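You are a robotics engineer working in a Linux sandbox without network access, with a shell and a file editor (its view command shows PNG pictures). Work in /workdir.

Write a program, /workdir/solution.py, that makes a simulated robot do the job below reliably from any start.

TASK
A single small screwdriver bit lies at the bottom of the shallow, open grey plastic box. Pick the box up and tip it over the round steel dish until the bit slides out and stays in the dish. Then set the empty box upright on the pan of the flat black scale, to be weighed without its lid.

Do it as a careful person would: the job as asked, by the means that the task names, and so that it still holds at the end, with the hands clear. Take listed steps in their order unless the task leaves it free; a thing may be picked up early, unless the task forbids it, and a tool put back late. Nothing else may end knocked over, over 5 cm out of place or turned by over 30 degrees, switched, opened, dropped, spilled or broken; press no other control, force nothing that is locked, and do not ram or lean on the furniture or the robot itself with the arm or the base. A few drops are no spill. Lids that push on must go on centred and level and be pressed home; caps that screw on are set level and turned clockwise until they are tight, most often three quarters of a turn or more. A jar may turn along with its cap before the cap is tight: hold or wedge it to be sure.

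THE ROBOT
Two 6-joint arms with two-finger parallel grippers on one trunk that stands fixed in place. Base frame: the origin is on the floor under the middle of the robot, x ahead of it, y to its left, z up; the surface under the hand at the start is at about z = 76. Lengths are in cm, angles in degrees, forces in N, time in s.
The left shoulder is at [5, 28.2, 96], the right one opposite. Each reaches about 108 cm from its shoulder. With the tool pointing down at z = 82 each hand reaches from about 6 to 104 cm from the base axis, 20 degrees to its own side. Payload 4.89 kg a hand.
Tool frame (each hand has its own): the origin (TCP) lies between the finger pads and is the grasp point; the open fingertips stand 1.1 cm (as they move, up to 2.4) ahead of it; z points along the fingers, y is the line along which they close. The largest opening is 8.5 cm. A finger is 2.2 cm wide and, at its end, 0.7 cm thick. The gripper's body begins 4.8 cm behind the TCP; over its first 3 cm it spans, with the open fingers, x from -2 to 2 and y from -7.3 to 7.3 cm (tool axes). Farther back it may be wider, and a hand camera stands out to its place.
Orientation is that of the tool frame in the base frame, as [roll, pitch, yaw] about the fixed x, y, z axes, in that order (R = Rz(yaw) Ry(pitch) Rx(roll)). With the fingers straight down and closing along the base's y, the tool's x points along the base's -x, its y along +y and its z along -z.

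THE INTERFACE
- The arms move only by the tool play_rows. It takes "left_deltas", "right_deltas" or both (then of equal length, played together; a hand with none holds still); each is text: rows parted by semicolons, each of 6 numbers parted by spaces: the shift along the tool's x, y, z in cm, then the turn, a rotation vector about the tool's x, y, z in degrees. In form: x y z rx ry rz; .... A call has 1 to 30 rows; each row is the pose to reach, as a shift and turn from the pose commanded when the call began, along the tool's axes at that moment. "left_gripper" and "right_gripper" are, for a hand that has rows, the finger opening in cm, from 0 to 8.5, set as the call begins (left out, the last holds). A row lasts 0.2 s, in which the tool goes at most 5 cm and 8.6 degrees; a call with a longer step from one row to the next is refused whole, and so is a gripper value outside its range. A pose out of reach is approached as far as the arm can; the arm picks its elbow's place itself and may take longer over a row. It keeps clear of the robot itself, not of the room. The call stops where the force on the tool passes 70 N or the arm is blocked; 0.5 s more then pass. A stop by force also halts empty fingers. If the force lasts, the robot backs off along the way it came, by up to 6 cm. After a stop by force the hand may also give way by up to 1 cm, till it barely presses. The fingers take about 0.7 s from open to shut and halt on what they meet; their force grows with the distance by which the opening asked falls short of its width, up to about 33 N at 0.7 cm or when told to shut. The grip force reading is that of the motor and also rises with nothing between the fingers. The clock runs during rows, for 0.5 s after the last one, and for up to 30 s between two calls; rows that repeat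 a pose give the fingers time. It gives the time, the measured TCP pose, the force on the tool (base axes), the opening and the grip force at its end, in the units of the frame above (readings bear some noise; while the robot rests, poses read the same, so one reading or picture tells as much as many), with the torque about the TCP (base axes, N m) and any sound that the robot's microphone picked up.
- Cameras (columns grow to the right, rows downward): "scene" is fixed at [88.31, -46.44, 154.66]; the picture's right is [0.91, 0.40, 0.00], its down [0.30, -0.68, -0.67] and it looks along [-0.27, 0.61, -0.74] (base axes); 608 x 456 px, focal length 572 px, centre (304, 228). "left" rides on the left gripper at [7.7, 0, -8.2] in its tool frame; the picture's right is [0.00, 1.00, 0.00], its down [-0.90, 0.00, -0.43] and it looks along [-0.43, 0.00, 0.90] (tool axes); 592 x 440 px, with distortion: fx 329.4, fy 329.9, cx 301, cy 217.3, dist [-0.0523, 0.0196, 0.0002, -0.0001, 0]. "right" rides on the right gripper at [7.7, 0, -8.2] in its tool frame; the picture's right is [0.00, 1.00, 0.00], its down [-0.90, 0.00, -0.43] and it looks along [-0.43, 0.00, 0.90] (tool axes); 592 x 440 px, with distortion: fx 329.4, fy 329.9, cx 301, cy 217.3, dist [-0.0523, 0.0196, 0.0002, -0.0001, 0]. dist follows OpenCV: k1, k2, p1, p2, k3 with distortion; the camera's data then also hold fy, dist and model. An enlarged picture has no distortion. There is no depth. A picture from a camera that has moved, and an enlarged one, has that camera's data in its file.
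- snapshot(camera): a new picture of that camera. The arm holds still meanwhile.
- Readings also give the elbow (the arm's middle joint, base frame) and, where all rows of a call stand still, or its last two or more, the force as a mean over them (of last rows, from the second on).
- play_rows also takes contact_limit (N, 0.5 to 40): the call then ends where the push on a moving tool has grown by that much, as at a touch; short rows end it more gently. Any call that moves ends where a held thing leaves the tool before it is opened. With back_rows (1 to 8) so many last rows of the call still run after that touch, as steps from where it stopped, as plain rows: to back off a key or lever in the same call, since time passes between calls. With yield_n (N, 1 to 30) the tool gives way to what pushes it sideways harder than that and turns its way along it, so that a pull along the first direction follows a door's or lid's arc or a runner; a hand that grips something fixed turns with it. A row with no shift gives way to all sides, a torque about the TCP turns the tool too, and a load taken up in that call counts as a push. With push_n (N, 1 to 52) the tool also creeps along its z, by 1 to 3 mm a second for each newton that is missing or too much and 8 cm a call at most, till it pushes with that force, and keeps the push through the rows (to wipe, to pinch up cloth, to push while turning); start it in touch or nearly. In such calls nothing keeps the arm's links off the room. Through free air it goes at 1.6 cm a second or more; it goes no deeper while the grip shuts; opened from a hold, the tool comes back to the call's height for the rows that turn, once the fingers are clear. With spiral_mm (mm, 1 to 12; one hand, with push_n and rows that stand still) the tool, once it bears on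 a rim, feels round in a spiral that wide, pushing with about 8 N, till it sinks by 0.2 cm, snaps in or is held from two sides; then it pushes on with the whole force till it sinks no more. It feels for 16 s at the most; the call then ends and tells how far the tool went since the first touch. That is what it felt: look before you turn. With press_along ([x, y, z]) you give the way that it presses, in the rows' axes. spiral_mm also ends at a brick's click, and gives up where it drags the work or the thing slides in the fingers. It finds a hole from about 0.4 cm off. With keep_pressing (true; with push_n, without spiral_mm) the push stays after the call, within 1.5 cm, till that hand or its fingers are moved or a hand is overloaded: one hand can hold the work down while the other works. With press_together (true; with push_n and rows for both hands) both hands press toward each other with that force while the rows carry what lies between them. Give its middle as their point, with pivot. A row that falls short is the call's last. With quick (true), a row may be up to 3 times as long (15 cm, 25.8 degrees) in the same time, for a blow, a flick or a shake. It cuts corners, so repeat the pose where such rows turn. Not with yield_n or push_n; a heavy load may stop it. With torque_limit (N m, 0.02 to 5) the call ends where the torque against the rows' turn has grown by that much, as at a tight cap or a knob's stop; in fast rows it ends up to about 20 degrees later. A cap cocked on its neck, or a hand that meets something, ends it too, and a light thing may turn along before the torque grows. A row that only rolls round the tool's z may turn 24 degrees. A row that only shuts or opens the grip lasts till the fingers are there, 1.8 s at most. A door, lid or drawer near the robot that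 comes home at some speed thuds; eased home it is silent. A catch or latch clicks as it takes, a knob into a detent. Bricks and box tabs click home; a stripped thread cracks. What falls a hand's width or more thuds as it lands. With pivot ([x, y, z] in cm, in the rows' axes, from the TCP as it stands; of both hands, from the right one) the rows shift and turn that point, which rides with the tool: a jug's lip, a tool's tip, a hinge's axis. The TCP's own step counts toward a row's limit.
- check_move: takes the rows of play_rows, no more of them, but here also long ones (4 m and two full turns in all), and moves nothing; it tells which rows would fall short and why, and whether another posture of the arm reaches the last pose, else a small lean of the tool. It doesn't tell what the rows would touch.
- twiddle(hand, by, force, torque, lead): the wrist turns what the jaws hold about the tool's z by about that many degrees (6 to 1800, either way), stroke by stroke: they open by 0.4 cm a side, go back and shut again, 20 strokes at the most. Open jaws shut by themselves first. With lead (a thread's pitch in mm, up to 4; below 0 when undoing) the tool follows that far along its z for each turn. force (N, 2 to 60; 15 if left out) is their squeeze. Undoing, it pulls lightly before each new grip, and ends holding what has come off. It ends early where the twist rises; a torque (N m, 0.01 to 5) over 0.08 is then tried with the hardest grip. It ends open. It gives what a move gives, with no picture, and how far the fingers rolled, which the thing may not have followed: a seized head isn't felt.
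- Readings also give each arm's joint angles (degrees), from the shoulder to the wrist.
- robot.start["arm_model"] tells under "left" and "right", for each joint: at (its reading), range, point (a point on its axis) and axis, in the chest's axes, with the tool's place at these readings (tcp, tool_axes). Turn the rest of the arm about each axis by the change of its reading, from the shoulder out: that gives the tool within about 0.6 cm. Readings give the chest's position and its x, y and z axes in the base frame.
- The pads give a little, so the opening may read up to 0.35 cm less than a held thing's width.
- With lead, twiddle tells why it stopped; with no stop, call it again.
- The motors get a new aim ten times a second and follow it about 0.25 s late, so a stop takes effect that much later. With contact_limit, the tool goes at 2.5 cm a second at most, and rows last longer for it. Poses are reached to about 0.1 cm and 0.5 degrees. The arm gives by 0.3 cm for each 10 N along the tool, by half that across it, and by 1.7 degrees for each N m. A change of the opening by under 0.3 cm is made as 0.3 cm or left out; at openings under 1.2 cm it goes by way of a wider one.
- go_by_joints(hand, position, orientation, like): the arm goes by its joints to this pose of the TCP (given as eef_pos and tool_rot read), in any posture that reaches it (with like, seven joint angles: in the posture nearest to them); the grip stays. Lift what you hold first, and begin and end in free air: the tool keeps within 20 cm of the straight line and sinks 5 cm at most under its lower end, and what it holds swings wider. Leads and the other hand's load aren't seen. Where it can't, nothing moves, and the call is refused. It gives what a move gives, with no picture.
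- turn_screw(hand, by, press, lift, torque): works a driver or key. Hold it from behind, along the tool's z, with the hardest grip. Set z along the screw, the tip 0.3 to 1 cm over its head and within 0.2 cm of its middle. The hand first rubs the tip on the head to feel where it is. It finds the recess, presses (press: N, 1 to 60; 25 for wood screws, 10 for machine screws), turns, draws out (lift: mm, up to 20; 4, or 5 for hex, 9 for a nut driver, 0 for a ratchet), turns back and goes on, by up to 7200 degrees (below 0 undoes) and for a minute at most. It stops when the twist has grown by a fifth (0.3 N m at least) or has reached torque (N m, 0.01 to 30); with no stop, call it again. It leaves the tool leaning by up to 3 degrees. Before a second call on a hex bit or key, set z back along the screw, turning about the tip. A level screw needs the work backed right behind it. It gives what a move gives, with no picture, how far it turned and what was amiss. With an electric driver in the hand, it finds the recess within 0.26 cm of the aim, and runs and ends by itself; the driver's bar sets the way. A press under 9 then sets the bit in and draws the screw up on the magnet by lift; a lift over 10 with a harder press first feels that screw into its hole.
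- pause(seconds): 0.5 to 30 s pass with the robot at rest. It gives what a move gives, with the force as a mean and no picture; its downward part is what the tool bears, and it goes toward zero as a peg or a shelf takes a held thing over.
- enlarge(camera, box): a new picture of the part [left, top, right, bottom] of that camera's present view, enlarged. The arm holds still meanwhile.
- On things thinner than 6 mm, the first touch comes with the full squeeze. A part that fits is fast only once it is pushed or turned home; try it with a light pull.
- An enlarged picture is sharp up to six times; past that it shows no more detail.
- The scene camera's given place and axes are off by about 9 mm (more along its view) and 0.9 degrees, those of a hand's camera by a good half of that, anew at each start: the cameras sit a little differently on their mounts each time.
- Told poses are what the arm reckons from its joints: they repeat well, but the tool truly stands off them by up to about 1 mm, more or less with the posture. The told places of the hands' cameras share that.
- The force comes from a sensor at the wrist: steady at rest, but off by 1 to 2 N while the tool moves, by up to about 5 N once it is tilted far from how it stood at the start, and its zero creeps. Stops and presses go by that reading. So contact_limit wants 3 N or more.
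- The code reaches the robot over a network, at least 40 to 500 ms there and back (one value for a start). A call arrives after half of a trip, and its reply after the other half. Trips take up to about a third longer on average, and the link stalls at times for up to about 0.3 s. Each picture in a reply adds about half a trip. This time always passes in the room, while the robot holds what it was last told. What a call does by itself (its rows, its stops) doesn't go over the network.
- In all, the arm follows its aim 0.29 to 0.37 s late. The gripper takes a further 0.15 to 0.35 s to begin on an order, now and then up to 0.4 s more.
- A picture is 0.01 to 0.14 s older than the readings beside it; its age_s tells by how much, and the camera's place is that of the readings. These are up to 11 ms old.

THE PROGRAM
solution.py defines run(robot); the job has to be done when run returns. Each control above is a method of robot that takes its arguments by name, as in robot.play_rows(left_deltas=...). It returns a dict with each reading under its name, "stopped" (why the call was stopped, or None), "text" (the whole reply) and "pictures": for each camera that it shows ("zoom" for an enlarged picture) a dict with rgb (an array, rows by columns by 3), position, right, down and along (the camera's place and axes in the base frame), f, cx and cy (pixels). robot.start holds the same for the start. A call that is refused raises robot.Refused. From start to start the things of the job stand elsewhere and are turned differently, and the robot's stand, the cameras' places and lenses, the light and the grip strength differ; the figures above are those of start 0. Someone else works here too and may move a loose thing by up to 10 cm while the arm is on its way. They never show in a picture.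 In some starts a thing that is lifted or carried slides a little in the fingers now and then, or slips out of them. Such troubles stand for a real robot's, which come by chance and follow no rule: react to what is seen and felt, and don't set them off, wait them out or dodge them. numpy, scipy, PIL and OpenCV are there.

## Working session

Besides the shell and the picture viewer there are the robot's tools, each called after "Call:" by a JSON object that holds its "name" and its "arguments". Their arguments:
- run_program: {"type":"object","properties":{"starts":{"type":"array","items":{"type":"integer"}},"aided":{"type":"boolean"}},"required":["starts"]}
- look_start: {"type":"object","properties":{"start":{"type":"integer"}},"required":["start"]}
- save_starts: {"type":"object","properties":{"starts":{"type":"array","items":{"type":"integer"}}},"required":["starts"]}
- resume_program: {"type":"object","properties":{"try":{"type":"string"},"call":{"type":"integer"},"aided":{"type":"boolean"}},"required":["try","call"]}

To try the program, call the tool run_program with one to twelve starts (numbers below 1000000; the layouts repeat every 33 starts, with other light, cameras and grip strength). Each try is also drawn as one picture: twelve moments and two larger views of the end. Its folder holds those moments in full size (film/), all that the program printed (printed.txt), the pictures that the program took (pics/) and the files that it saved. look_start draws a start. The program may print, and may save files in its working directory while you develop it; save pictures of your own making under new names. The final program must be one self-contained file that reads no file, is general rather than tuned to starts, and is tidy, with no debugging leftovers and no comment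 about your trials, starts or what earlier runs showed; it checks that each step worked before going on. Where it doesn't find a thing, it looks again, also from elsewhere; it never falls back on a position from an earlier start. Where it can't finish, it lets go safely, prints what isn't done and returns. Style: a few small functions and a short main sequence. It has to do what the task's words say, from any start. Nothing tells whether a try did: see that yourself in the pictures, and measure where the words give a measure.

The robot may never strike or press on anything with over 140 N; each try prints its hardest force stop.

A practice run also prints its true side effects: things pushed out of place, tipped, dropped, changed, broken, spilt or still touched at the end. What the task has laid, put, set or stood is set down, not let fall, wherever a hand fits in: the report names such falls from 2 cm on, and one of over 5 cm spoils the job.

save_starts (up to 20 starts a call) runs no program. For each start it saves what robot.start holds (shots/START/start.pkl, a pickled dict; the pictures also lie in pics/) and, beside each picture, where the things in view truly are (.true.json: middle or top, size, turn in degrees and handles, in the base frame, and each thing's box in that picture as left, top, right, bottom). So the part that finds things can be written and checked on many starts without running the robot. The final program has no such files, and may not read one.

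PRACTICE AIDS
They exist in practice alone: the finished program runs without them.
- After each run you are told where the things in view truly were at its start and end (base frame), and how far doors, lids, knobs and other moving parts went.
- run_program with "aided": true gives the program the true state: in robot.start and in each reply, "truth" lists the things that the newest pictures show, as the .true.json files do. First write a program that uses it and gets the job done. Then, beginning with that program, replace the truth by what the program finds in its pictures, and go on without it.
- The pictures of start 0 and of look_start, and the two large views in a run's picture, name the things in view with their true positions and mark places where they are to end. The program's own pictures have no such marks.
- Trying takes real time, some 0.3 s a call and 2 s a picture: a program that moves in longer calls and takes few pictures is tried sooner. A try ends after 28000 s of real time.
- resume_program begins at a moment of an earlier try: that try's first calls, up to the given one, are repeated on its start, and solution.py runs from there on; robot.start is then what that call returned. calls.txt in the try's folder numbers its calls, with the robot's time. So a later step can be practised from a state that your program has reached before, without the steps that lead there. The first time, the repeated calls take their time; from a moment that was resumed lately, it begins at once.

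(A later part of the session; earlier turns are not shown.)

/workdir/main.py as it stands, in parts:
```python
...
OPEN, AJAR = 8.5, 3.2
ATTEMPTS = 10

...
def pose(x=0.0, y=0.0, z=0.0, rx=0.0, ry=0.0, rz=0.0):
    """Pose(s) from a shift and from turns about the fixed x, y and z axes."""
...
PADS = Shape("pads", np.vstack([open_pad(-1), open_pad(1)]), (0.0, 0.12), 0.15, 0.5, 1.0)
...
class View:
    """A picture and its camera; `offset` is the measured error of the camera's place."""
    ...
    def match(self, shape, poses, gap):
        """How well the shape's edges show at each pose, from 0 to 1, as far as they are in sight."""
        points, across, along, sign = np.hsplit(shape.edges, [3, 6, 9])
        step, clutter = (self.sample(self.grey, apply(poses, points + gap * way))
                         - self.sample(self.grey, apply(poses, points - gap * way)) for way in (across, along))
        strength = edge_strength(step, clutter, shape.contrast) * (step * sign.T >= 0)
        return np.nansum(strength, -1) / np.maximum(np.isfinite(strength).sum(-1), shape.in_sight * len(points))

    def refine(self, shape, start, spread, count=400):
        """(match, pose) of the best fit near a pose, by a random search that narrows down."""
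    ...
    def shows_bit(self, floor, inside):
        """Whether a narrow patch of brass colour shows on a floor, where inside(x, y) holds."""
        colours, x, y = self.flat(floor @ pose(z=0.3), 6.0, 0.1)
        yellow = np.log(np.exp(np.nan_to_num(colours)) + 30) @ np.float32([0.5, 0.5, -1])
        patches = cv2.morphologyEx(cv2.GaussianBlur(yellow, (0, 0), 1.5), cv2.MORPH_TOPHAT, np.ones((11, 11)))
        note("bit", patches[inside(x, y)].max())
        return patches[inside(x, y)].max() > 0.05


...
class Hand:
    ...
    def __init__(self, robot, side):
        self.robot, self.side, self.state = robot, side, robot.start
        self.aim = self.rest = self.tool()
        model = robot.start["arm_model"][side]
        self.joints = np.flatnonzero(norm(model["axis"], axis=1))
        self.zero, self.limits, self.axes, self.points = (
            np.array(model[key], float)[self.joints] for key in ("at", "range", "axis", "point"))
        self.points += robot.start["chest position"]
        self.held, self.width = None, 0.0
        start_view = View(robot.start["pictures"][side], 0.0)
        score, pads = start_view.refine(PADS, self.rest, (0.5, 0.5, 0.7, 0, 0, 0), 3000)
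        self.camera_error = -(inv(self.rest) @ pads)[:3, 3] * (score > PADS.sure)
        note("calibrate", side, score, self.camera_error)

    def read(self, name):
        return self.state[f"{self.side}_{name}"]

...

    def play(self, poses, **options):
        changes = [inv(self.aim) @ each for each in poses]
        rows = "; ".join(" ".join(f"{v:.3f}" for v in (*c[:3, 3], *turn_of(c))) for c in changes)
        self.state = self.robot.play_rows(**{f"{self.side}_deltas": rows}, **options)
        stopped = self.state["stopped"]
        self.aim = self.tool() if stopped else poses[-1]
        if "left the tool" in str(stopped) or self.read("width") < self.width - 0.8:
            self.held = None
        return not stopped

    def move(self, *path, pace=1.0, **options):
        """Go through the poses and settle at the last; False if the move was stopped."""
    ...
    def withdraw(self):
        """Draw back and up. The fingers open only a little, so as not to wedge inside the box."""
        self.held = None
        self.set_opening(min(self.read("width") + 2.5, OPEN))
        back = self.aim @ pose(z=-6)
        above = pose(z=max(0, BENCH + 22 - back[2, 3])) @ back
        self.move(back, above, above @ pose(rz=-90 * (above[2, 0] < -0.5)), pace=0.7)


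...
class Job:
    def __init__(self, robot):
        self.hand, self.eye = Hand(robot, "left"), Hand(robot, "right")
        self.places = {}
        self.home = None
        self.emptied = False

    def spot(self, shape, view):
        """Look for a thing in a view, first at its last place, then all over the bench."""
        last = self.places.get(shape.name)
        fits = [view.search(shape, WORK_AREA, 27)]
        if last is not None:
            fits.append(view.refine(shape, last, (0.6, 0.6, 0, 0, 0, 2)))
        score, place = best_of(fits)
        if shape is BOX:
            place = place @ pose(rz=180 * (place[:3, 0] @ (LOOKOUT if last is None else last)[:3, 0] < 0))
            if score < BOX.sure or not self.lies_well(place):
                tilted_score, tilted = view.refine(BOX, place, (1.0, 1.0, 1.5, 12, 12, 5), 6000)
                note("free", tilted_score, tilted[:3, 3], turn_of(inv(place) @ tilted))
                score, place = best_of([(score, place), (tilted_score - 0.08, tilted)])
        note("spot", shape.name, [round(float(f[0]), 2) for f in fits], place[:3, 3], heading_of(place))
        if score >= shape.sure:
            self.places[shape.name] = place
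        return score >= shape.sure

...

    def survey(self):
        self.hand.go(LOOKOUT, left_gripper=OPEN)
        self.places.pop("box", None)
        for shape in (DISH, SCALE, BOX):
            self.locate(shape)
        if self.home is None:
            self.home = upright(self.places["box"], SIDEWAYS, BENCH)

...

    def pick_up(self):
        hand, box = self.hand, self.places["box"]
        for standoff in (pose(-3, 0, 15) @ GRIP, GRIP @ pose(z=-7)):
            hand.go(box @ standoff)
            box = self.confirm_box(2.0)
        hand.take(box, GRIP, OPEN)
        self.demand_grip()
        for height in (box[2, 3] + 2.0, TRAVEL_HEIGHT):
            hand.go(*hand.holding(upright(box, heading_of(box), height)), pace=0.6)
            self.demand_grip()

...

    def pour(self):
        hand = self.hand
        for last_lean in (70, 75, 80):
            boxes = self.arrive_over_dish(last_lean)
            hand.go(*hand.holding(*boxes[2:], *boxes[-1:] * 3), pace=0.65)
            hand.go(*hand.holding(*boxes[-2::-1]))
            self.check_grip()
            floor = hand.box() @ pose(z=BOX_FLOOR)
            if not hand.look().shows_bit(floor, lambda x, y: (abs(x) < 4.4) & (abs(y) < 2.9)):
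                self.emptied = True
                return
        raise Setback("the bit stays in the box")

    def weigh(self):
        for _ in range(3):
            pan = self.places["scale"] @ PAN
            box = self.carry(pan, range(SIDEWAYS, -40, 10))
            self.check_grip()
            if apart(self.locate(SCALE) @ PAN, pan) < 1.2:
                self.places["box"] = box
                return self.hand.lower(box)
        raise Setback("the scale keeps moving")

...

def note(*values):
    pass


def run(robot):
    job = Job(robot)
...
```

Call:
{"name": "run_program", "arguments": {"starts": [0,1,6,7,9], "aided": true}}

```text
start 0: the program ran to its end; ended at 142 s after 71 calls; force stops 0; side effects: scale was pushed out of place; picture: runs/016_start0/film.png
truly, at the start (base frame, cm): grey project box middle [73.0, -4.0, 78.0], turned -90.0 degrees; steel parts dish middle [90.0, 0.0, 77.7], turned -90.0 degrees; parts scale pan top [79.8, 14.5, 77.8], turned -90.0 degrees; screen cleaner bottle trigger middle [44.0, -2.9, 94.0], turned to -0.0 degrees (shut 0.0, open 20.0); lid middle [45.0, 7.0, 88.7], turned -90.0 degrees; rinsing glass middle [48.0, 17.0, 80.6], turned -90.0 degrees; screen cleaner bottle middle [44.0, -6.0, 87.2], turned -90.0 degrees; alcohol bottle middle [45.0, 7.0, 82.6], turned -90.0 degrees; usb stick middle [70.0, -29.0, 76.4], turned -60.0 degrees; fan rotor middle [72.0, -18.0, 77.4], turned to -0.0 degrees (shut 0.0, open 360.0); computer fan middle [72.2, -18.0, 77.3], turned -100.0 degrees; project box lid middle [50.0, -40.0, 76.5], turned -90.0 degrees; parts scale tare button middle [69.4, 9.0, 77.9], slid to -0.0 (shut 0.0, open 0.2); parts scale middle [78.0, 14.5, 76.9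], turned -90.0 degrees; screwdriver bit middle [73.0, -4.0, 76.7], turned -90.0 degrees; soldering station plug middle [77.0, -47.0, 79.3], turned 0.0 degrees
truly, at the end (base frame, cm): grey project box middle [71.9, 13.6, 79.8], turned -90.0 degrees; steel parts dish middle [90.0, 0.0, 77.7], turned -90.0 degrees; parts scale pan top [71.5, 13.4, 77.8], turned -82.0 degrees; parts scale middle [69.7, 13.2, 76.9], turned -82.0 degrees; parts scale tare button middle [62.0, 6.5, 77.9], slid to -0.0 (shut 0.0, open 0.2); screen cleaner bottle trigger middle [44.0, -2.9, 94.0], turned to -0.0 degrees (shut 0.0, open 20.0); rinsing glass middle [48.0, 17.0, 80.6], turned -90.0 degrees; lid middle [45.0, 7.0, 88.7], turned -90.0 degrees; marker pen middle [95.0, 14.0, 76.9], turned -80.0 degrees; screen cleaner bottle middle [44.0, -6.0, 87.2], turned -90.0 degrees; screwdriver bit middle [88.6, -1.0, 77.4], turned -179.0 degrees; alcohol bottle middle [45.0, 7.0, 82.6], turned -90.0 degrees; usb stick middle [70.0, -29.0, 76.4], turned -60.0 degrees; fan rotor middle [72.0, -18.0, 77.4], turned to -0.0 degrees (shut 0.0, open 360.0); computer fan middle [72.2, -18.0, 77.3], turned -100.0 degrees; project box lid middle [50.0, -40.0, 76.5], turned -90.0 degrees
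truly, parts that move: screen cleaner bottle trigger turns from 0 (shut) to 20 (open) degrees: -0 at the start, -0 to -0 on the way, -0 at the end; fan rotor turns from 0 (shut) to 360 (open) degrees: -0 at the start, -0 to -0 on the way, -0 at the end; parts scale tare button slides from 0 (shut) to 2 (open) mm: -0 at the start, -0 to -0 on the way, -0 at the end; second left parts cabinet drawer slides from 0 (shut) to 125 (open) mm: 0 at the start, 0 to 0 on the way, 0 at the end; second second parts cabinet drawer slides from 0 (shut) to 125 (open) mm: 0 at the start, 0 to 0 on the way, 0 at the end; third left parts cabinet drawer slides from 0 (shut) to 125 (open) mm: 0 at the start, 0 to 0 on the way, 0 at the end; bottom left parts cabinet drawer slides from 0 (shut) to 125 (open) mm: 0 at the start, 0 to 0 on the way, 0 at the end; third second parts cabinet drawer slides from 0 (shut) to 125 (open) mm: 0 at the start, 0 to 0 on the way, 0 at the end
Setback: a move was cut short: stopped in row 3 (left hand): the held thing left the tool; the commanded pose is now the measured one.
Setback: a move was cut short: stopped in row 3 (left hand): the held thing left the tool; the commanded pose is now the measured one.

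start 1: the program ran to its end; ended at 133 s after 64 calls; force stops 0; side effects: none; picture: runs/016_start1/film.png
truly, at the start (base frame, cm): grey project box middle [78.0, -4.0, 78.0], turned -90.0 degrees; steel parts dish middle [95.0, 0.0, 77.7], turned -90.0 degrees; parts scale pan top [84.8, 14.5, 77.8], turned -90.0 degrees; lid middle [50.0, 7.0, 88.7], turned -90.0 degrees; rinsing glass middle [53.0, 17.0, 80.6], turned -90.0 degrees; screen cleaner bottle trigger middle [49.0, -2.9, 94.0], turned to -0.0 degrees (shut 0.0, open 20.0); alcohol bottle middle [50.0, 7.0, 82.6], turned -90.0 degrees; screen cleaner bottle middle [49.0, -6.0, 87.2], turned -90.0 degrees; parts scale tare button middle [74.4, 9.0, 77.9], slid to -0.0 (shut 0.0, open 0.2); project box lid middle [55.0, -40.0, 76.5], turned -90.0 degrees; usb stick middle [75.0, -29.0, 76.4], turned -60.0 degrees; fan rotor middle [77.0, -18.0, 77.4], turned to -0.0 degrees (shut 0.0, open 360.0); computer fan middle [77.2, -18.0, 77.3], turned -100.0 degrees
truly, at the end (base frame, cm): grey project box middle [84.6, 14.6, 79.8], turned -89.0 degrees; steel parts dish middle [95.0, 0.0, 77.7], turned -90.0 degrees; parts scale pan top [84.8, 14.5, 77.8], turned -90.0 degrees; parts scale middle [83.0, 14.5, 76.9], turned -90.0 degrees; parts scale tare button middle [74.4, 9.0, 77.9], slid to -0.0 (shut 0.0, open 0.2); marker pen middle [100.0, 14.0, 76.9], turned -80.0 degrees; screen cleaner bottle trigger middle [49.0, -2.9, 94.0], turned to -0.0 degrees (shut 0.0, open 20.0); screwdriver bit middle [93.3, -0.4, 77.4], turned 119.0 degrees; second left parts cabinet drawer middle [116.3, 16.5, 93.5], slid to 0.0 (shut 0.0, open 12.5); third left parts cabinet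 drawer middle [116.3, 16.5, 86.2], slid to 0.0 (shut 0.0, open 12.5); second second parts cabinet drawer middle [116.3, 6.8, 93.5], slid to 0.0 (shut 0.0, open 12.5); screen cleaner bottle middle [49.0, -6.0, 87.2], turned -90.0 degrees; third second parts cabinet drawer middle [116.3, 6.8, 86.2], slid to 0.0 (shut 0.0, open 12.5); rinsing glass middle [53.0, 17.0, 80.6], turned -90.0 degrees; bottom left parts cabinet drawer middle [116.3, 16.5, 78.9], slid to 0.0 (shut 0.0, open 12.5); lid middle [50.0, 7.0, 88.7], turned -90.0 degrees
truly, parts that move: screen cleaner bottle trigger turns from 0 (shut) to 20 (open) degrees: -0 at the start, -0 to -0 on the way, -0 at the end; parts scale tare button slides from 0 (shut) to 2 (open) mm: -0 at the start, -0 to -0 on the way, -0 at the end; fan rotor turns from 0 (shut) to 360 (open) degrees: -0 at the start, -0 to -0 on the way, -0 at the end; second left parts cabinet drawer slides from 0 (shut) to 125 (open) mm: 0 at the start, 0 to 0 on the way, 0 at the end; second second parts cabinet drawer slides from 0 (shut) to 125 (open) mm: 0 at the start, 0 to 0 on the way, 0 at the end; third left parts cabinet drawer slides from 0 (shut) to 125 (open) mm: 0 at the start, 0 to 0 on the way, 0 at the end; third second parts cabinet drawer slides from 0 (shut) to 125 (open) mm: 0 at the start, 0 to 0 on the way, 0 at the end; bottom second parts cabinet drawer slides from 0 (shut) to 125 (open) mm: 0 at the start, 0 to 0 on the way, 0 at the end
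Setback: the box has moved.

start 6: the program ran to its end; ended at 153 s after 85 calls; force stops 0; side effects: scale was pushed out of place; picture: runs/016_start6/film.png
truly, at the start (base frame, cm): grey project box middle [73.0, -9.0, 78.0], turned -90.0 degrees; steel parts dish middle [90.0, -5.0, 77.7], turned -90.0 degrees; parts scale pan top [79.8, 9.5, 77.8], turned -90.0 degrees; lid middle [45.0, 2.0, 88.7], turned -90.0 degrees; screen cleaner bottle middle [44.0, -11.0, 87.2], turned -90.0 degrees; rinsing glass middle [48.0, 12.0, 80.6], turned -90.0 degrees; alcohol bottle middle [45.0, 2.0, 82.6], turned -90.0 degrees; fan rotor middle [72.0, -23.0, 77.4], turned to -0.0 degrees (shut 0.0, open 360.0); project box lid middle [50.0, -45.0, 76.5], turned -90.0 degrees; computer fan middle [72.2, -23.0, 77.3], turned -100.0 degrees; parts scale tare button middle [69.4, 4.0, 77.9], slid to -0.0 (shut 0.0, open 0.2); usb stick middle [70.0, -34.0, 76.4], turned -60.0 degrees; screwdriver bit middle [73.0, -9.0, 76.7], turned -90.0 degrees; parts scale middle [78.0, 9.5, 76.9], turned -90.0 degrees
truly, at the end (base frame, cm): grey project box middle [72.5, 8.6, 79.8], turned -90.0 degrees; steel parts dish middle [90.0, -5.0, 77.7], turned -90.0 degrees; parts scale pan top [72.3, 8.3, 77.8], turned -82.0 degrees; parts scale middle [70.6, 8.0, 76.9], turned -82.0 degrees; screen cleaner bottle trigger middle [44.0, -7.9, 94.0], turned to -0.0 degrees (shut 0.0, open 20.0); parts scale tare button middle [62.9, 1.3, 77.9], slid to -0.0 (shut 0.0, open 0.2); screen cleaner bottle middle [44.0, -11.0, 87.2], turned -90.0 degrees; rinsing glass middle [48.0, 12.0, 80.6], turned -90.0 degrees; marker pen middle [95.0, 9.0, 76.9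], turned -80.0 degrees; lid middle [45.0, 2.0, 88.7], turned -90.0 degrees; alcohol bottle middle [45.0, 2.0, 82.6], turned -90.0 degrees; screwdriver bit middle [90.4, -8.3, 77.4], turned 129.0 degrees; fan rotor middle [72.0, -23.0, 77.4], turned to -0.0 degrees (shut 0.0, open 360.0); project box lid middle [50.0, -45.0, 76.5], turned -90.0 degrees; computer fan middle [72.2, -23.0, 77.3], turned -100.0 degrees; second left parts cabinet drawer middle [111.3, 11.5, 93.5], slid to 0.0 (shut 0.0, open 12.5)
truly, parts that move: fan rotor turns from 0 (shut) to 360 (open) degrees: -0 at the start, -0 to -0 on the way, -0 at the end; parts scale tare button slides from 0 (shut) to 2 (open) mm: -0 at the start, -0 to -0 on the way, -0 at the end; second left parts cabinet drawer slides from 0 (shut) to 125 (open) mm: 0 at the start, 0 to 0 on the way, 0 at the end; top second parts cabinet drawer slides from 0 (shut) to 125 (open) mm: 0 at the start, 0 to 0 on the way, 0 at the end; third left parts cabinet drawer slides from 0 (shut) to 125 (open) mm: 0 at the start, 0 to 0 on the way, 0 at the end; second second parts cabinet drawer slides from 0 (shut) to 125 (open) mm: 0 at the start, 0 to 0 on the way, 0 at the end; bottom left parts cabinet drawer slides from 0 (shut) to 125 (open) mm: 0 at the start, 0 to 0 on the way, 0 at the end; third second parts cabinet drawer slides from 0 (shut) to 125 (open) mm: 0 at the start, 0 to 0 on the way, 0 at the end
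Setback: a move was cut short: stopped in row 5 (left hand): the held thing left the tool; the commanded pose is now the measured one.
Setback: the box slid in the fingers.

start 7: the program ran to its end; ended at 122 s after 64 calls; force stops 0; side effects: none; picture: runs/016_start7/film.png
truly, at the start (base frame, cm): grey project box middle [78.0, -9.0, 78.0], turned -90.0 degrees; steel parts dish middle [95.0, -5.0, 77.7], turned -90.0 degrees; parts scale pan top [84.8, 9.5, 77.8], turned -90.0 degrees; screen cleaner bottle trigger middle [49.0, -7.9, 94.0], turned to -0.0 degrees (shut 0.0, open 20.0); screen cleaner bottle middle [49.0, -11.0, 87.2], turned -90.0 degrees; lid middle [50.0, 2.0, 88.7], turned -90.0 degrees; rinsing glass middle [53.0, 12.0, 80.6], turned -90.0 degrees; alcohol bottle middle [50.0, 2.0, 82.6], turned -90.0 degrees; parts scale tare button middle [74.4, 4.0, 77.9], slid to -0.0 (shut 0.0, open 0.2); parts scale middle [83.0, 9.5, 76.9], turned -90.0 degrees; project box lid middle [55.0, -45.0, 76.5], turned -90.0 degrees; fan rotor middle [77.0, -23.0, 77.4], turned to -0.0 degrees (shut 0.0, open 360.0); computer fan middle [77.2, -23.0, 77.3], turned -100.0 degrees; usb stick middle [75.0, -34.0, 76.4], turned -60.0 degrees
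truly, at the end (base frame, cm): grey project box middle [84.6, 10.1, 79.8], turned -88.0 degrees; steel parts dish middle [95.0, -5.0, 77.7], turned -90.0 degrees; parts scale pan top [84.8, 9.5, 77.8], turned -90.0 degrees; parts scale middle [83.0, 9.5, 76.9], turned -90.0 degrees; screen cleaner bottle trigger middle [49.0, -7.9, 94.0], turned to -0.0 degrees (shut 0.0, open 20.0); parts scale tare button middle [74.4, 4.0, 77.9], slid to -0.0 (shut 0.0, open 0.2); marker pen middle [100.0, 9.0, 76.9], turned -80.0 degrees; screen cleaner bottle middle [49.0, -11.0, 87.2], turned -90.0 degrees; screwdriver bit middle [93.2, -3.1, 77.4], turned 3.0 degrees; top left parts cabinet drawer middle [116.3, 11.5, 100.8], slid to 0.0 (shut 0.0, open 12.5); second left parts cabinet drawer middle [116.3, 11.5, 93.5], slid to 0.0 (shut 0.0, open 12.5); lid middle [50.0, 2.0, 88.7], turned -90.0 degrees; third left parts cabinet drawer middle [116.3, 11.5, 86.2], slid to 0.0 (shut 0.0, open 12.5); second second parts cabinet drawer middle [116.3, 1.8, 93.5], slid to 0.0 (shut 0.0, open 12.5); rinsing glass middle [53.0, 12.0, 80.6], turned -90.0 degrees; third second parts cabinet drawer middle [116.3, 1.8, 86.2], slid to 0.0 (shut 0.0, open 12.5)
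truly, parts that move: screen cleaner bottle trigger turns from 0 (shut) to 20 (open) degrees: -0 at the start, -0 to -0 on the way, -0 at the end; parts scale tare button slides from 0 (shut) to 2 (open) mm: -0 at the start, -0 to -0 on the way, -0 at the end; fan rotor turns from 0 (shut) to 360 (open) degrees: -0 at the start, -0 to -0 on the way, -0 at the end; top left parts cabinet drawer slides from 0 (shut) to 125 (open) mm: 0 at the start, 0 to 0 on the way, 0 at the end; second left parts cabinet drawer slides from 0 (shut) to 125 (open) mm: 0 at the start, 0 to 0 on the way, 0 at the end; third left parts cabinet drawer slides from 0 (shut) to 125 (open) mm: 0 at the start, 0 to 0 on the way, 0 at the end; second second parts cabinet drawer slides from 0 (shut) to 125 (open) mm: 0 at the start, 0 to 0 on the way, 0 at the end; third second parts cabinet drawer slides from 0 (shut) to 125 (open) mm: 0 at the start, 0 to 0 on the way, 0 at the end
Setback: the box has moved.

start 9: the program ran to its end; ended at 89 s after 47 calls; force stops 0; side effects: none; picture: runs/016_start9/film.png
truly, at the start (base frame, cm): grey project box middle [78.0, -14.0, 78.0], turned -90.0 degrees; steel parts dish middle [95.0, -10.0, 77.7], turned -90.0 degrees; parts scale pan top [84.8, 4.5, 77.8], turned -90.0 degrees; screen cleaner bottle trigger middle [49.0, -12.9, 94.0], turned to -0.0 degrees (shut 0.0, open 20.0); screen cleaner bottle middle [49.0, -16.0, 87.2], turned -90.0 degrees; lid middle [50.0, -3.0, 88.7], turned -90.0 degrees; rinsing glass middle [53.0, 7.0, 80.6], turned -90.0 degrees; alcohol bottle middle [50.0, -3.0, 82.6], turned -90.0 degrees; fan rotor middle [77.0, -28.0, 77.4], turned to -0.0 degrees (shut 0.0, open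 360.0); parts scale tare button middle [74.4, -1.0, 77.9], slid to -0.0 (shut 0.0, open 0.2); computer fan middle [77.2, -28.0, 77.3], turned -100.0 degrees; project box lid middle [55.0, -50.0, 76.5], turned -90.0 degrees; screwdriver bit middle [78.0, -14.0, 76.7], turned -90.0 degrees; usb stick middle [75.0, -39.0, 76.4], turned -60.0 degrees
truly, at the end (base frame, cm): grey project box middle [85.1, 5.3, 79.8], turned -90.0 degrees; steel parts dish middle [101.0, -9.6, 77.7], turned -92.0 degrees; parts scale pan top [84.8, 4.5, 77.8], turned -90.0 degrees; screen cleaner bottle trigger middle [49.0, -12.9, 94.0], turned to -0.0 degrees (shut 0.0, open 20.0); parts scale middle [83.0, 4.5, 76.9], turned -90.0 degrees; parts scale tare button middle [74.4, -1.0, 77.9], slid to -0.0 (shut 0.0, open 0.2); screen cleaner bottle middle [49.0, -16.0, 87.2], turned -90.0 degrees; marker pen middle [100.0, 4.0, 76.9], turned -80.0 degrees; lid middle [50.0, -3.0, 88.7], turned -90.0 degrees; top left parts cabinet drawer middle [116.3, 6.5, 100.8], slid to 0.0 (shut 0.0, open 12.5); second left parts cabinet drawer middle [116.3, 6.5, 93.5], slid to 0.0 (shut 0.0, open 12.5); screwdriver bit middle [98.6, -9.3, 77.4], turned 79.0 degrees; third left parts cabinet drawer middle [116.3, 6.5, 86.2], slid to 0.0 (shut 0.0, open 12.5); top second parts cabinet drawer middle [116.3, -3.2, 100.8], slid to 0.0 (shut 0.0, open 12.5); second second parts cabinet drawer middle [116.3, -3.2, 93.5], slid to 0.0 (shut 0.0, open 12.5); alcohol bottle middle [50.0, -3.0, 82.6], turned -90.0 degrees
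truly, parts that move: screen cleaner bottle trigger turns from 0 (shut) to 20 (open) degrees: -0 at the start, -0 to -0 on the way, -0 at the end; fan rotor turns from 0 (shut) to 360 (open) degrees: -0 at the start, -0 to -0 on the way, -0 at the end; parts scale tare button slides from 0 (shut) to 2 (open) mm: -0 at the start, -0 to -0 on the way, -0 at the end; top left parts cabinet drawer slides from 0 (shut) to 125 (open) mm: 0 at the start, 0 to 0 on the way, 0 at the end; top white drawer unit drawer slides from 0 (shut) to 475 (open) mm: 0 at the start, 0 to 0 on the way, 0 at the end; second left parts cabinet drawer slides from 0 (shut) to 125 (open) mm: 0 at the start, 0 to 0 on the way, 0 at the end; third second parts cabinet drawer slides from 0 (shut) to 125 (open) mm: 0 at the start, 0 to 0 on the way, -0 at the end; bottom third parts cabinet drawer slides from 0 (shut) to 125 (open) mm: 0 at the start, 0 to 0 on the way, 0 at the end
```

```bash
cd /workdir && for k in 0 6; do echo == $k; grep -av "^spot\|^free\|^calib" runs/016_start$k/trace.txt | cut -c1-120; done; echo; grep -a "residual" runs/016*/trace.txt | cut -c1-60; grep -a "STAGED\|spot dish" runs/016_start9/trace.txt
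```

```text
== 0
   TRUE moved parts scale pan [79.8, 14.5, 77.8] [71.9, 13.5, 77.8] -82.0 None at 15.0
   TRUE moved parts scale [78.0, 14.5, 76.9] [70.1, 13.2, 76.9] -82.0 0 at 15.0
   TRUE moved parts scale pan [71.9, 13.5, 77.8] [71.5, 13.4, 77.8] -82.0 None at 17.4
   TRUE moved parts scale [70.1, 13.2, 76.9] [69.7, 13.2, 76.9] -82.0 0 at 17.4
   STAGED scale 8.56
   TRUE held [-0.1  -0.    0.05] 0
grip 0.7 [0.26 0.05 0.07] [ 0.  0. -0.] 7.0
grip 0.74 [0.31 0.1  0.14] [ 0. -0. -0.] 7.0
   stopped: stopped in row 3 (left hand): the held thing left the tool; the commanded pose is now the 
   TRUE moved grey project box [72.9, -4.1, 80.0] [72.9, -3.5, 78.0] -88.0 0 at 40.4
   TRUE held [-0.44  0.01 -0.07] 0
grip 0.73 [ 0.02 -0.01  0.05] [-0. -0. -0.] 7.32
grip 0.74 [ 0.07 -0.03 -0.03] [ 0. -0.  0.] 7.28
   stopped: stopped in row 3 (left hand): the held thing left the tool; the commanded pose is now the 
   TRUE held [-0.69  0.62 -6.21] 0
   TRUE held [-0.42  0.01 -0.07] 0
grip 0.72 [-0.03  0.04  0.07] [-0. -0.  0.] 7.36
grip 0.73 [ 0.   -0.05 -0.01] [-0. -0. -0.] 7.32
grip 0.78 [ 0.04 -0.   -0.02] [-0. -0. -0.] 7.32
   TRUE held [-0.22  0.02 -0.53] 24
grip 0.8 [ 0.34  0.11 -0.74] [-0.  0.  0.] 7.0
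   TRUE held [ 0.14  0.04 -0.43] 1
grip 0.78 [ 0.67  0.02 -0.36] [-0. -0. -0.] 7.0
bit 0.02
   TRUE held [ 0.23  0.04 -0.84] 3
grip 0.74 [ 0.58  0.05 -0.8 ] [-0. -0.  0.] 7.0
   stopped: stopped in row 16 (left hand): the force on the tool changed by as much as was asked; the 
touch True [71.91 13.04 78.12]
residual 0.16
off the pan's middle [ 0.11 -0.26  0.  ]
bit 0.08
== 6
   TRUE moved parts scale pan [79.8, 9.5, 77.8] [72.6, 8.3, 77.8] -82.0 None at 12.7
   TRUE moved parts scale [78.0, 9.5, 76.9] [70.8, 8.0, 76.9] -82.0 0 at 12.7
   STAGED scale 7.5
   TRUE held [-0.09 -0.02 -0.04] 0
grip 0.69 [0.21 0.06 0.04] [-0. -0. -0.] 7.03
grip 0.71 [0.25 0.12 0.01] [ 0.  0. -0.] 7.03
grip 0.72 [0.28 0.16 0.07] [0. 0. 0.] 7.03
   stopped: stopped in row 5 (left hand): the held thing left the tool; the commanded pose is now the 
   TRUE moved grey project box [73.1, -9.1, 84.2] [77.1, -5.8, 78.0] -78.0 0 at 37.3
   TRUE moved grey project box [77.3, -5.8, 78.0] [73.1, -9.4, 84.7] -90.0 2 at 60.0
   stopped: stopped in row 26 (left hand): the force on the tool changed by as much as was asked; the 
   TRUE moved grey project box [73.1, -9.4, 84.7] [73.2, -9.4, 78.1] -90.0 1 at 65.9
touch True [73.12 -9.63 75.63]
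residual 0.2
grip 0.63 [0.41 0.11 0.03] [ 0. -0.  0.] 6.99
   TRUE held [-0.18  0.07 -2.06] 0
grip 0.73 [ 0.25  0.08 -2.06] [-0. -0.  0.] 6.99
   stopped: stopped in row 3 (left hand): the force on the tool changed by as much as was asked; the c
touch True [73.21 -9.61 75.99]
   TRUE held [-0.09  0.02  0.03] 0
grip 0.69 [0.33 0.01 0.03] [-0. -0. -0.] 6.99
grip 0.65 [0.41 0.12 0.05] [ 0. -0. -0.] 6.99
grip 0.74 [0.33 0.08 0.12] [ 0.  0. -0.] 6.99
   TRUE held [-0.08 -0.01 -0.3 ] 25
grip 0.66 [ 0.35  0.12 -0.46] [-0. -0.  0.] 6.99
   TRUE held [ 0.14 -0.01 -0.74] 128
   TRUE held [ 0.09  0.02 -1.08] 10
   TRUE held [ 0.1   0.03 -1.28] 10
grip 0.61 [ 0.76  0.22 -1.91] [-0. -0.  0.] 6.99
bit 0.01
grip 0.66 [ 0.41  0.13 -1.5 ] [-0. -0.  0.] 6.99
   stopped: stopped in row 18 (left hand): the force on the tool changed by as much as was asked; the 
touch True [72.62  8.17 78.3 ]
   TRUE moved grey project box [72.5, 8.5, 80.6] [72.5, 8.6, 79.8] -90.0 0 at 147.8
off the pan's middle [ 0.04 -0.06  0.  ]
bit 0.09

runs/016_start0/trace.txt:residual 0.16
runs/016_start1/trace.txt:residual 0.16
runs/016_start6/trace.txt:residual 0.2
runs/016_start9/trace.txt:residual 2.14
runs/016_start9/trace.txt:residual 0.19
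spot dish [0.62] [95.61 -9.8  76.  ] -2.86
   STAGED dish [4.7  1.93]
spot dish [0.4, 0.12] [101.1  -14.67  76.  ] -0.17
spot dish [0.64, 0.48] [101.27  -9.28  76.  ] -0.14
spot dish [0.67, 0.68] [101.21  -9.58  76.  ] 3.6
spot dish [0.68, 0.68] [101.44  -9.7   76.  ] 7.46
```

```bash
cd /workdir && python3 - <<'E'
s=open('main.py').read()
def rep(a,b):
    global s
    assert s.count(a)==1,(a,s.count(a))
    s=s.replace(a,b)
rep("ATTEMPTS = 10","ATTEMPTS = 12")
rep(".max() > 0.05",".max() > 0.055")
rep('''"""Look for a thing in a view, first at its last place, then all over the bench."""''','''"""Look for a thing in a view. A box that is out of place may also lie tilted or on something."""''')
rep('''    def survey(self):
''','''    def survey(self):
        """Find the three things. The box's first place is kept as a free spot to put it back on."""
''')
rep('''    def pick_up(self):
''','''    def pick_up(self):
        """Close in on the box with two more looks, grip it and lift it, watching the grip."""
''')
rep('''    def pour(self):
''','''    def pour(self):
        """Tip the box and look into it, steeper each time, until the bit is gone."""
''')
rep('''    def weigh(self):
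''','''    def weigh(self):
        """Carry the box over the scale's pan, make sure that the scale is still there, and set it down."""
''')
rep('''    def __init__(self, robot):
        self.hand, self.eye''','''    """The steps of the job, and what is known of the things' places."""

    def __init__(self, robot):
        self.hand, self.eye''')
rep('''        start_view = View(robot.start["pictures"][side], 0.0)
        score, pads = start_view.refine(PADS, self.rest, (0.5, 0.5, 0.7, 0, 0, 0), 3000)
        self.camera_error = -(inv(self.rest) @ pads)[:3, 3] * (score > PADS.sure)
        note("calibrate", side, score, self.camera_error)
''','''        self.camera_error = self.measure_camera()
        note("calibrate", side, 0, self.camera_error)

    def measure_camera(self):
        """How far the camera sits from its told place, by where the open pads appear."""
        view = View(self.robot.start["pictures"][self.side], 0.0)
        score, pads = view.refine(PADS, self.rest, (0.5, 0.5, 0.7, 0, 0, 0), 3000)
        return -(inv(self.rest) @ pads)[:3, 3] * (score > PADS.sure)
''')
rep('''    def play(self, poses, **options):
''','''    def play(self, poses, **options):
        """One call of rows; notices when the held box is lost."""
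''')
rep('''        self.move(back, above, above @ pose(rz=-90 * (above[2, 0] < -0.5)), pace=0.7)''','''        upside_down = above[2, 0] < -0.5
        self.move(back, above, above @ pose(rz=-90 * upside_down), pace=0.7)''')
open('main.py','w').write(s)
E
cat > dev/final.py <<'E'
import re
s=open('/workdir/main.py').read()
s=s.replace('def note(*values):\n    pass\n\n\n','')
s=''.join(l for l in s.splitlines(True) if not re.match(r'\s*note\(',l))
assert 'note' not in s
open('/workdir/solution.py','w').write(s)
E
python3 dev/final.py && python3 -m pyflakes solution.py; wc -l solution.py; awk 'length>120{print FILENAME": "FNR": "length}' solution.py; sed -n '1,235p' solution.py
```

```text
588 solution.py
solution.py: 222: 123
"""Tip the screwdriver bit from the grey box into the steel dish, then set the box on the scale.

The left hand takes the box from one end, leaning well over, so that a roll of the wrist turns the
box past the vertical and the bit leaves by a far corner. The right hand is a spare camera.
Lengths are in cm, angles in degrees, poses are 4x4 matrices; a thing's pose is that of its foot.
"""
from collections import namedtuple
from itertools import product

import cv2
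import numpy as np
from numpy.linalg import inv, norm
from scipy.spatial.transform import Rotation

BENCH = 76.0
TRAVEL_HEIGHT = BENCH + 6.2
GRIP_LEAN = 52
SIDEWAYS = -90
OPEN, AJAR = 8.5, 3.2
ATTEMPTS = 12


class Setback(Exception):
    """A step went wrong; the job may be taken up again."""


# ---------------------------------------------------------------- geometry

def pose(x=0.0, y=0.0, z=0.0, rx=0.0, ry=0.0, rz=0.0):
    """Pose(s) from a shift and from turns about the fixed x, y and z axes."""
    values = np.stack(np.broadcast_arrays(x, y, z, rx, ry, rz), -1).astype(float)
    result = np.zeros(values.shape[:-1] + (4, 4))
    result[..., :3, :3] = Rotation.from_euler("xyz", values[..., 3:], degrees=True).as_matrix()
    result[..., :3, 3] = values[..., :3]
    result[..., 3, 3] = 1.0
    return result


def screw(turn, shift=(0, 0, 0)):
    """Pose from a rotation vector and a shift."""
    result = pose(*shift)
    result[:3, :3] = Rotation.from_rotvec(turn, degrees=True).as_matrix()
    return result


def apply(frame, points):
    return np.asarray(points, float) @ np.swapaxes(frame[..., :3, :3], -1, -2) + frame[..., None, :3, 3]


def turn_of(frame):
    return Rotation.from_matrix(frame[:3, :3]).as_rotvec(degrees=True)


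def heading_of(frame):
    return np.degrees(np.arctan2(frame[1, 0], frame[0, 0]))


def apart(a, b):
    return norm(a[:3, 3] - b[:3, 3])


def leaning(lean):
    """The tool leaning from straight down toward +x, with its camera on top."""
    return pose(rx=180, ry=-lean)


def between(path, step, turn):
    """The poses along a path, at most `step` and `turn` apart."""
    poses = []
    for a, b in zip(path, path[1:]):
        change = inv(a) @ b
        count = int(max(apart(a, b) / step, norm(turn_of(change)) / turn)) + 1
        poses += [a @ screw(turn_of(change) * k / count, change[:3, 3] * k / count) for k in range(1, count + 1)]
    return poses


# ---------------------------------------------------------------- outlines

def line(start, end, across, count, sign):
    """Edge points: place, direction across, direction along, sign (1: brighter across, 0: either)."""
    along = np.subtract(end, start) / norm(np.subtract(end, start))
    return np.hstack([np.linspace(start, end, count), np.tile([*across, *along, sign], (count, 1))])


def rectangle(length, width, z, corner, count, sign, x=0.0):
    a, b = length / 2, width / 2
    return np.vstack([edge for s in (-1, 1) for edge in (
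        line((x + corner - a, s * b, z), (x + a - corner, s * b, z), (0, s, 0), count, sign),
        line((x + s * a, corner - b, z), (x + s * a, b - corner, z), (s, 0, 0), count, sign))])


def circle(radius, z, count, sign):
    a = np.linspace(0, 2 * np.pi, count, endpoint=False)
    cos, sin, one = np.cos(a), np.sin(a), np.ones(count)
    return np.c_[radius * cos, radius * sin, z * one, cos, sin, 0 * a, -sin, cos, 0 * a, sign * one]


def open_pad(s):
    return np.vstack([line((0.8, s * 4.26, 1.1), (-0.8, s * 4.26, 1.1), (0, -s, 0), 10, 1),
                      line((-0.95, s * 4.26, 0.7), (-0.95, s * 4.26, -1.0), (0, -s, 0), 10, 1),
                      line((1.1, s * 4.45, 1.1), (1.1, s * 4.9, 1.1), (0.6, 0, 0.8), 8, 1),
                      line((1.1, s * 4.5, 0.8), (1.1, s * 4.5, -2.4), (0, s, 0), 14, 1),
                      line((1.1, s * 5.05, 0.9), (1.1, s * 5.05, -2.4), (0, s, 0), 10, 0),
                      line((1.1, s * 4.5, -2.5), (1.1, s * 4.9, -2.5), (0, 0, 1), 8, 1)])


# gap: least and greatest distance at which the two sides of an edge are compared
# contrast: the step in log brightness that makes an edge
# sure: the match that counts as a find
# in_sight: the share of the edges that is expected in the picture
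# tone, grain: range of log brightness against the bench, and greatest roughness, in the thing's middle
Shape = namedtuple("Shape", "name edges gap contrast sure in_sight height symmetry tone grain",
                   defaults=(None, None, None, np.inf))
BOX = Shape("box", np.vstack([rectangle(9.4, 6.4, 3.8, 0.4, 16, 1), rectangle(10, 7, 3.8, 0.7, 16, 0)]),
            (0.0, 0.15), 0.05, 0.72, 1.0, 3.8, 180, (-1.5, -0.25), 0.115)
HELD_BOX = BOX._replace(edges=np.vstack([BOX.edges, rectangle(9.3, 6.3, 0.45, 0.3, 12, 0)]), sure=0.4)
DISH = Shape("dish", np.vstack([circle(5.95, 3.4, 80, 0), circle(5.95, 3.4, 40, 1)]),
             (0.2, 0.2), 0.08, 0.54, 0.6, 3.4, 1, (-2.0, 0.1))
SCALE = Shape("scale", np.vstack([rectangle(22, 17, 1.8, 2.0, 20, 1), rectangle(2.5, 6.2, 1.8, 0.3, 6, -1, -8.6)]),
              (0.3, 0.3), 0.2, 0.52, 0.5, 1.8, 360, (-4.0, -0.2))
PADS = Shape("pads", np.vstack([open_pad(-1), open_pad(1)]), (0.0, 0.12), 0.15, 0.5, 1.0)
BOX_CORNERS = list(product((-5, 5), (-3.5, 3.5), (0, 4)))
BOX_FLOOR, DISH_FLOOR = 0.4, 1.1
PAN = pose(1.8, 0, SCALE.height)
GRIP = pose(-2.3, 0, 2.5) @ leaning(GRIP_LEAN)
WALL_GRIPS = [pose(0, wall, 2.9) @ leaning(lean) @ pose(z=-1.3)
              for lean, wall in product((20, 35, 50), (-3.35, 3.35))]
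WORK_AREA = pose(80, 0, BENCH)
LOOKOUT = pose(80, 22, 104, rz=SIDEWAYS) @ leaning(45)
SPARE_LOOKOUTS = [pose(x, y, z, rz=180 + facing) @ leaning(0)
                  for x, y, z, facing in ((68, -22, 112, 28), (74, -14, 112, 15), (58, -20, 114, 20))]


# ---------------------------------------------------------------- seeing

def edge_strength(step, clutter, contrast):
    return step ** 2 / (step ** 2 + 4 * clutter ** 2 + contrast ** 2)


def best_of(fits):
    return max(fits, key=lambda fit: fit[0])


class View:
    """A picture and its camera; `offset` is the measured error of the camera's place."""

    def __init__(self, picture, offset):
        self.picture = picture
        self.axes = np.array([picture["right"], picture["down"], picture["along"]])
        self.place = picture["position"] + offset
        self.colour = np.log(cv2.GaussianBlur(picture["rgb"].astype(np.float32), (0, 0), 0.7) + 6)
        self.grey = self.colour.mean(2)

    def pixels(self, points):
        p = self.picture
        x, y, z = np.moveaxis((points - self.place) @ self.axes.T, -1, 0)
        x, y = x / np.maximum(z, 0.1), y / np.maximum(z, 0.1)
        k1, k2 = p.get("dist", (0, 0))[:2]
        r2 = x * x + y * y
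        bend = 1 + k1 * r2 + k2 * r2 * r2
        return np.float32([p["cx"] + p["f"] * x * bend, p["cy"] + p.get("fy", p["f"]) * y * bend])

    def sample(self, image, points):
        """The image's values at points of the base frame; NaN outside the picture."""
        return cv2.remap(image, *self.pixels(points), cv2.INTER_LINEAR, borderValue=(np.nan,) * 3)

    def hide(self, points):
        """Leave out the part of the picture that a solid with these corners covers."""
        cv2.fillConvexPoly(self.grey, cv2.convexHull(np.int32(self.pixels(points).T.copy())), np.nan)

    def window(self, place, half=90):
        """Left, top, right and bottom of the picture's part around a place."""
        middle = np.clip(self.pixels(place[:3, 3]), half, np.subtract(self.grey.shape[::-1], half))
        return np.r_[middle - half, middle + half].astype(int).tolist()

    def flat(self, frame, reach, cell):
        """The colours on a square of the frame's xy plane, with the places of its cells."""
        steps = np.arange(-reach, reach + cell / 2, cell)
        x, y = np.meshgrid(steps, steps)
        return self.sample(self.colour, apply(frame, np.dstack([x, y, 0 * x]))), x, y

    def match(self, shape, poses, gap):
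        """How well the shape's edges show at each pose, from 0 to 1, as far as they are in sight."""
        points, across, along, sign = np.hsplit(shape.edges, [3, 6, 9])
        step, clutter = (self.sample(self.grey, apply(poses, points + gap * way))
                         - self.sample(self.grey, apply(poses, points - gap * way)) for way in (across, along))
        strength = edge_strength(step, clutter, shape.contrast) * (step * sign.T >= 0)
        return np.nansum(strength, -1) / np.maximum(np.isfinite(strength).sum(-1), shape.in_sight * len(points))

    def refine(self, shape, start, spread, count=400):
        """(match, pose) of the best fit near a pose, by a random search that narrows down."""
        random = np.random.default_rng(0)
        pixel = norm(start[:3, 3] - self.place) / self.picture["f"]
        tries = random.normal(size=(count, 6)) * spread
        for gap in np.geomspace(shape.gap[1], np.clip(1.3 * pixel, *shape.gap), 12):
            scores = self.match(shape, start @ pose(*tries.T), gap)
            best = tries[np.argsort(-scores)[:20]]
            a, b, c = best[random.integers(len(best), size=(3, min(count, 600)))]
            tries = np.vstack([best, a + 0.6 * (b - c)])
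        return scores.max(), start @ pose(*best[0])

    def plain(self, shape, colours, size):
        """Where the surroundings are colourless and have the shape's tone and grain."""
        bench = np.median(self.colour[self.grey > np.nanpercentile(self.grey, 75)], axis=0)
        mean = cv2.blur(np.nan_to_num(colours - bench), (size, size))
        grain = cv2.blur(np.nan_to_num(np.hypot(*np.gradient(colours.mean(2)))), (size, size))
        return (np.ptp(mean, axis=2) < 0.25) & (np.digitize(mean.mean(2), shape.tone) == 1) & (grain < shape.grain)

    def search(self, shape, around, reach, cell=0.2):
        """(match, pose) of the best fit of an upright shape within reach of a pose, on its level."""
        margin = int(norm(shape.edges[:, :2], axis=1).max() / cell) + 2
        colours, x, y = self.flat(around @ pose(z=shape.height), reach + margin * cell, cell)
        gy, gx = np.nan_to_num(np.gradient(colours.mean(2))) * 2
        layers = [cv2.dilate(np.float32(edge_strength(np.maximum(gx * c + gy * s, 0), gy * c - gx * s, shape.contrast)),
                             np.ones((2, 2))) for c, s in circle(1, 0, 24, 1)[:, :2]]
        inner = np.s_[margin:-margin, margin:-margin]
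        allowed = self.plain(shape, colours, int(5 / cell))[inner]
        edges, size, peaks = shape.edges[shape.edges[:, 9] != 0], len(allowed), []
        for yaw in range(0, shape.symmetry, 3):
            cells = np.rint(apply(pose(rz=yaw), edges[:, :3])[:, :2] / cell).astype(int) + margin
            ways = yaw + np.degrees(np.arctan2(edges[:, 4] * edges[:, 9], edges[:, 3] * edges[:, 9]))
            votes = allowed * sum(layers[round(way / 15) % 24][j:j + size, i:i + size] for (i, j), way in zip(cells, ways))
            for _ in range(3):
                _, most, _, (i, j) = cv2.minMaxLoc(votes)
                peaks.append((most, x[inner][j, i], y[inner][j, i], yaw))
                cv2.circle(votes, (i, j), 6, 0, -1)
        fits = [self.refine(shape, around @ pose(dx, dy, rz=yaw), (0.4, 0.4, 0, 0, 0, 2))
                for most, dx, dy, yaw in sorted(peaks)[-6:] if most > 0]
        return best_of(fits + [(0.0, around)])

    def shows_bit(self, floor, inside):
        """Whether a narrow patch of brass colour shows on a floor, where inside(x, y) holds."""
        colours, x, y = self.flat(floor @ pose(z=0.3), 6.0, 0.1)
        yellow = np.log(np.exp(np.nan_to_num(colours)) + 30) @ np.float32([0.5, 0.5, -1])
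        patches = cv2.morphologyEx(cv2.GaussianBlur(yellow, (0, 0), 1.5), cv2.MORPH_TOPHAT, np.ones((11, 11)))
python3.13: No module named pyflakes
```

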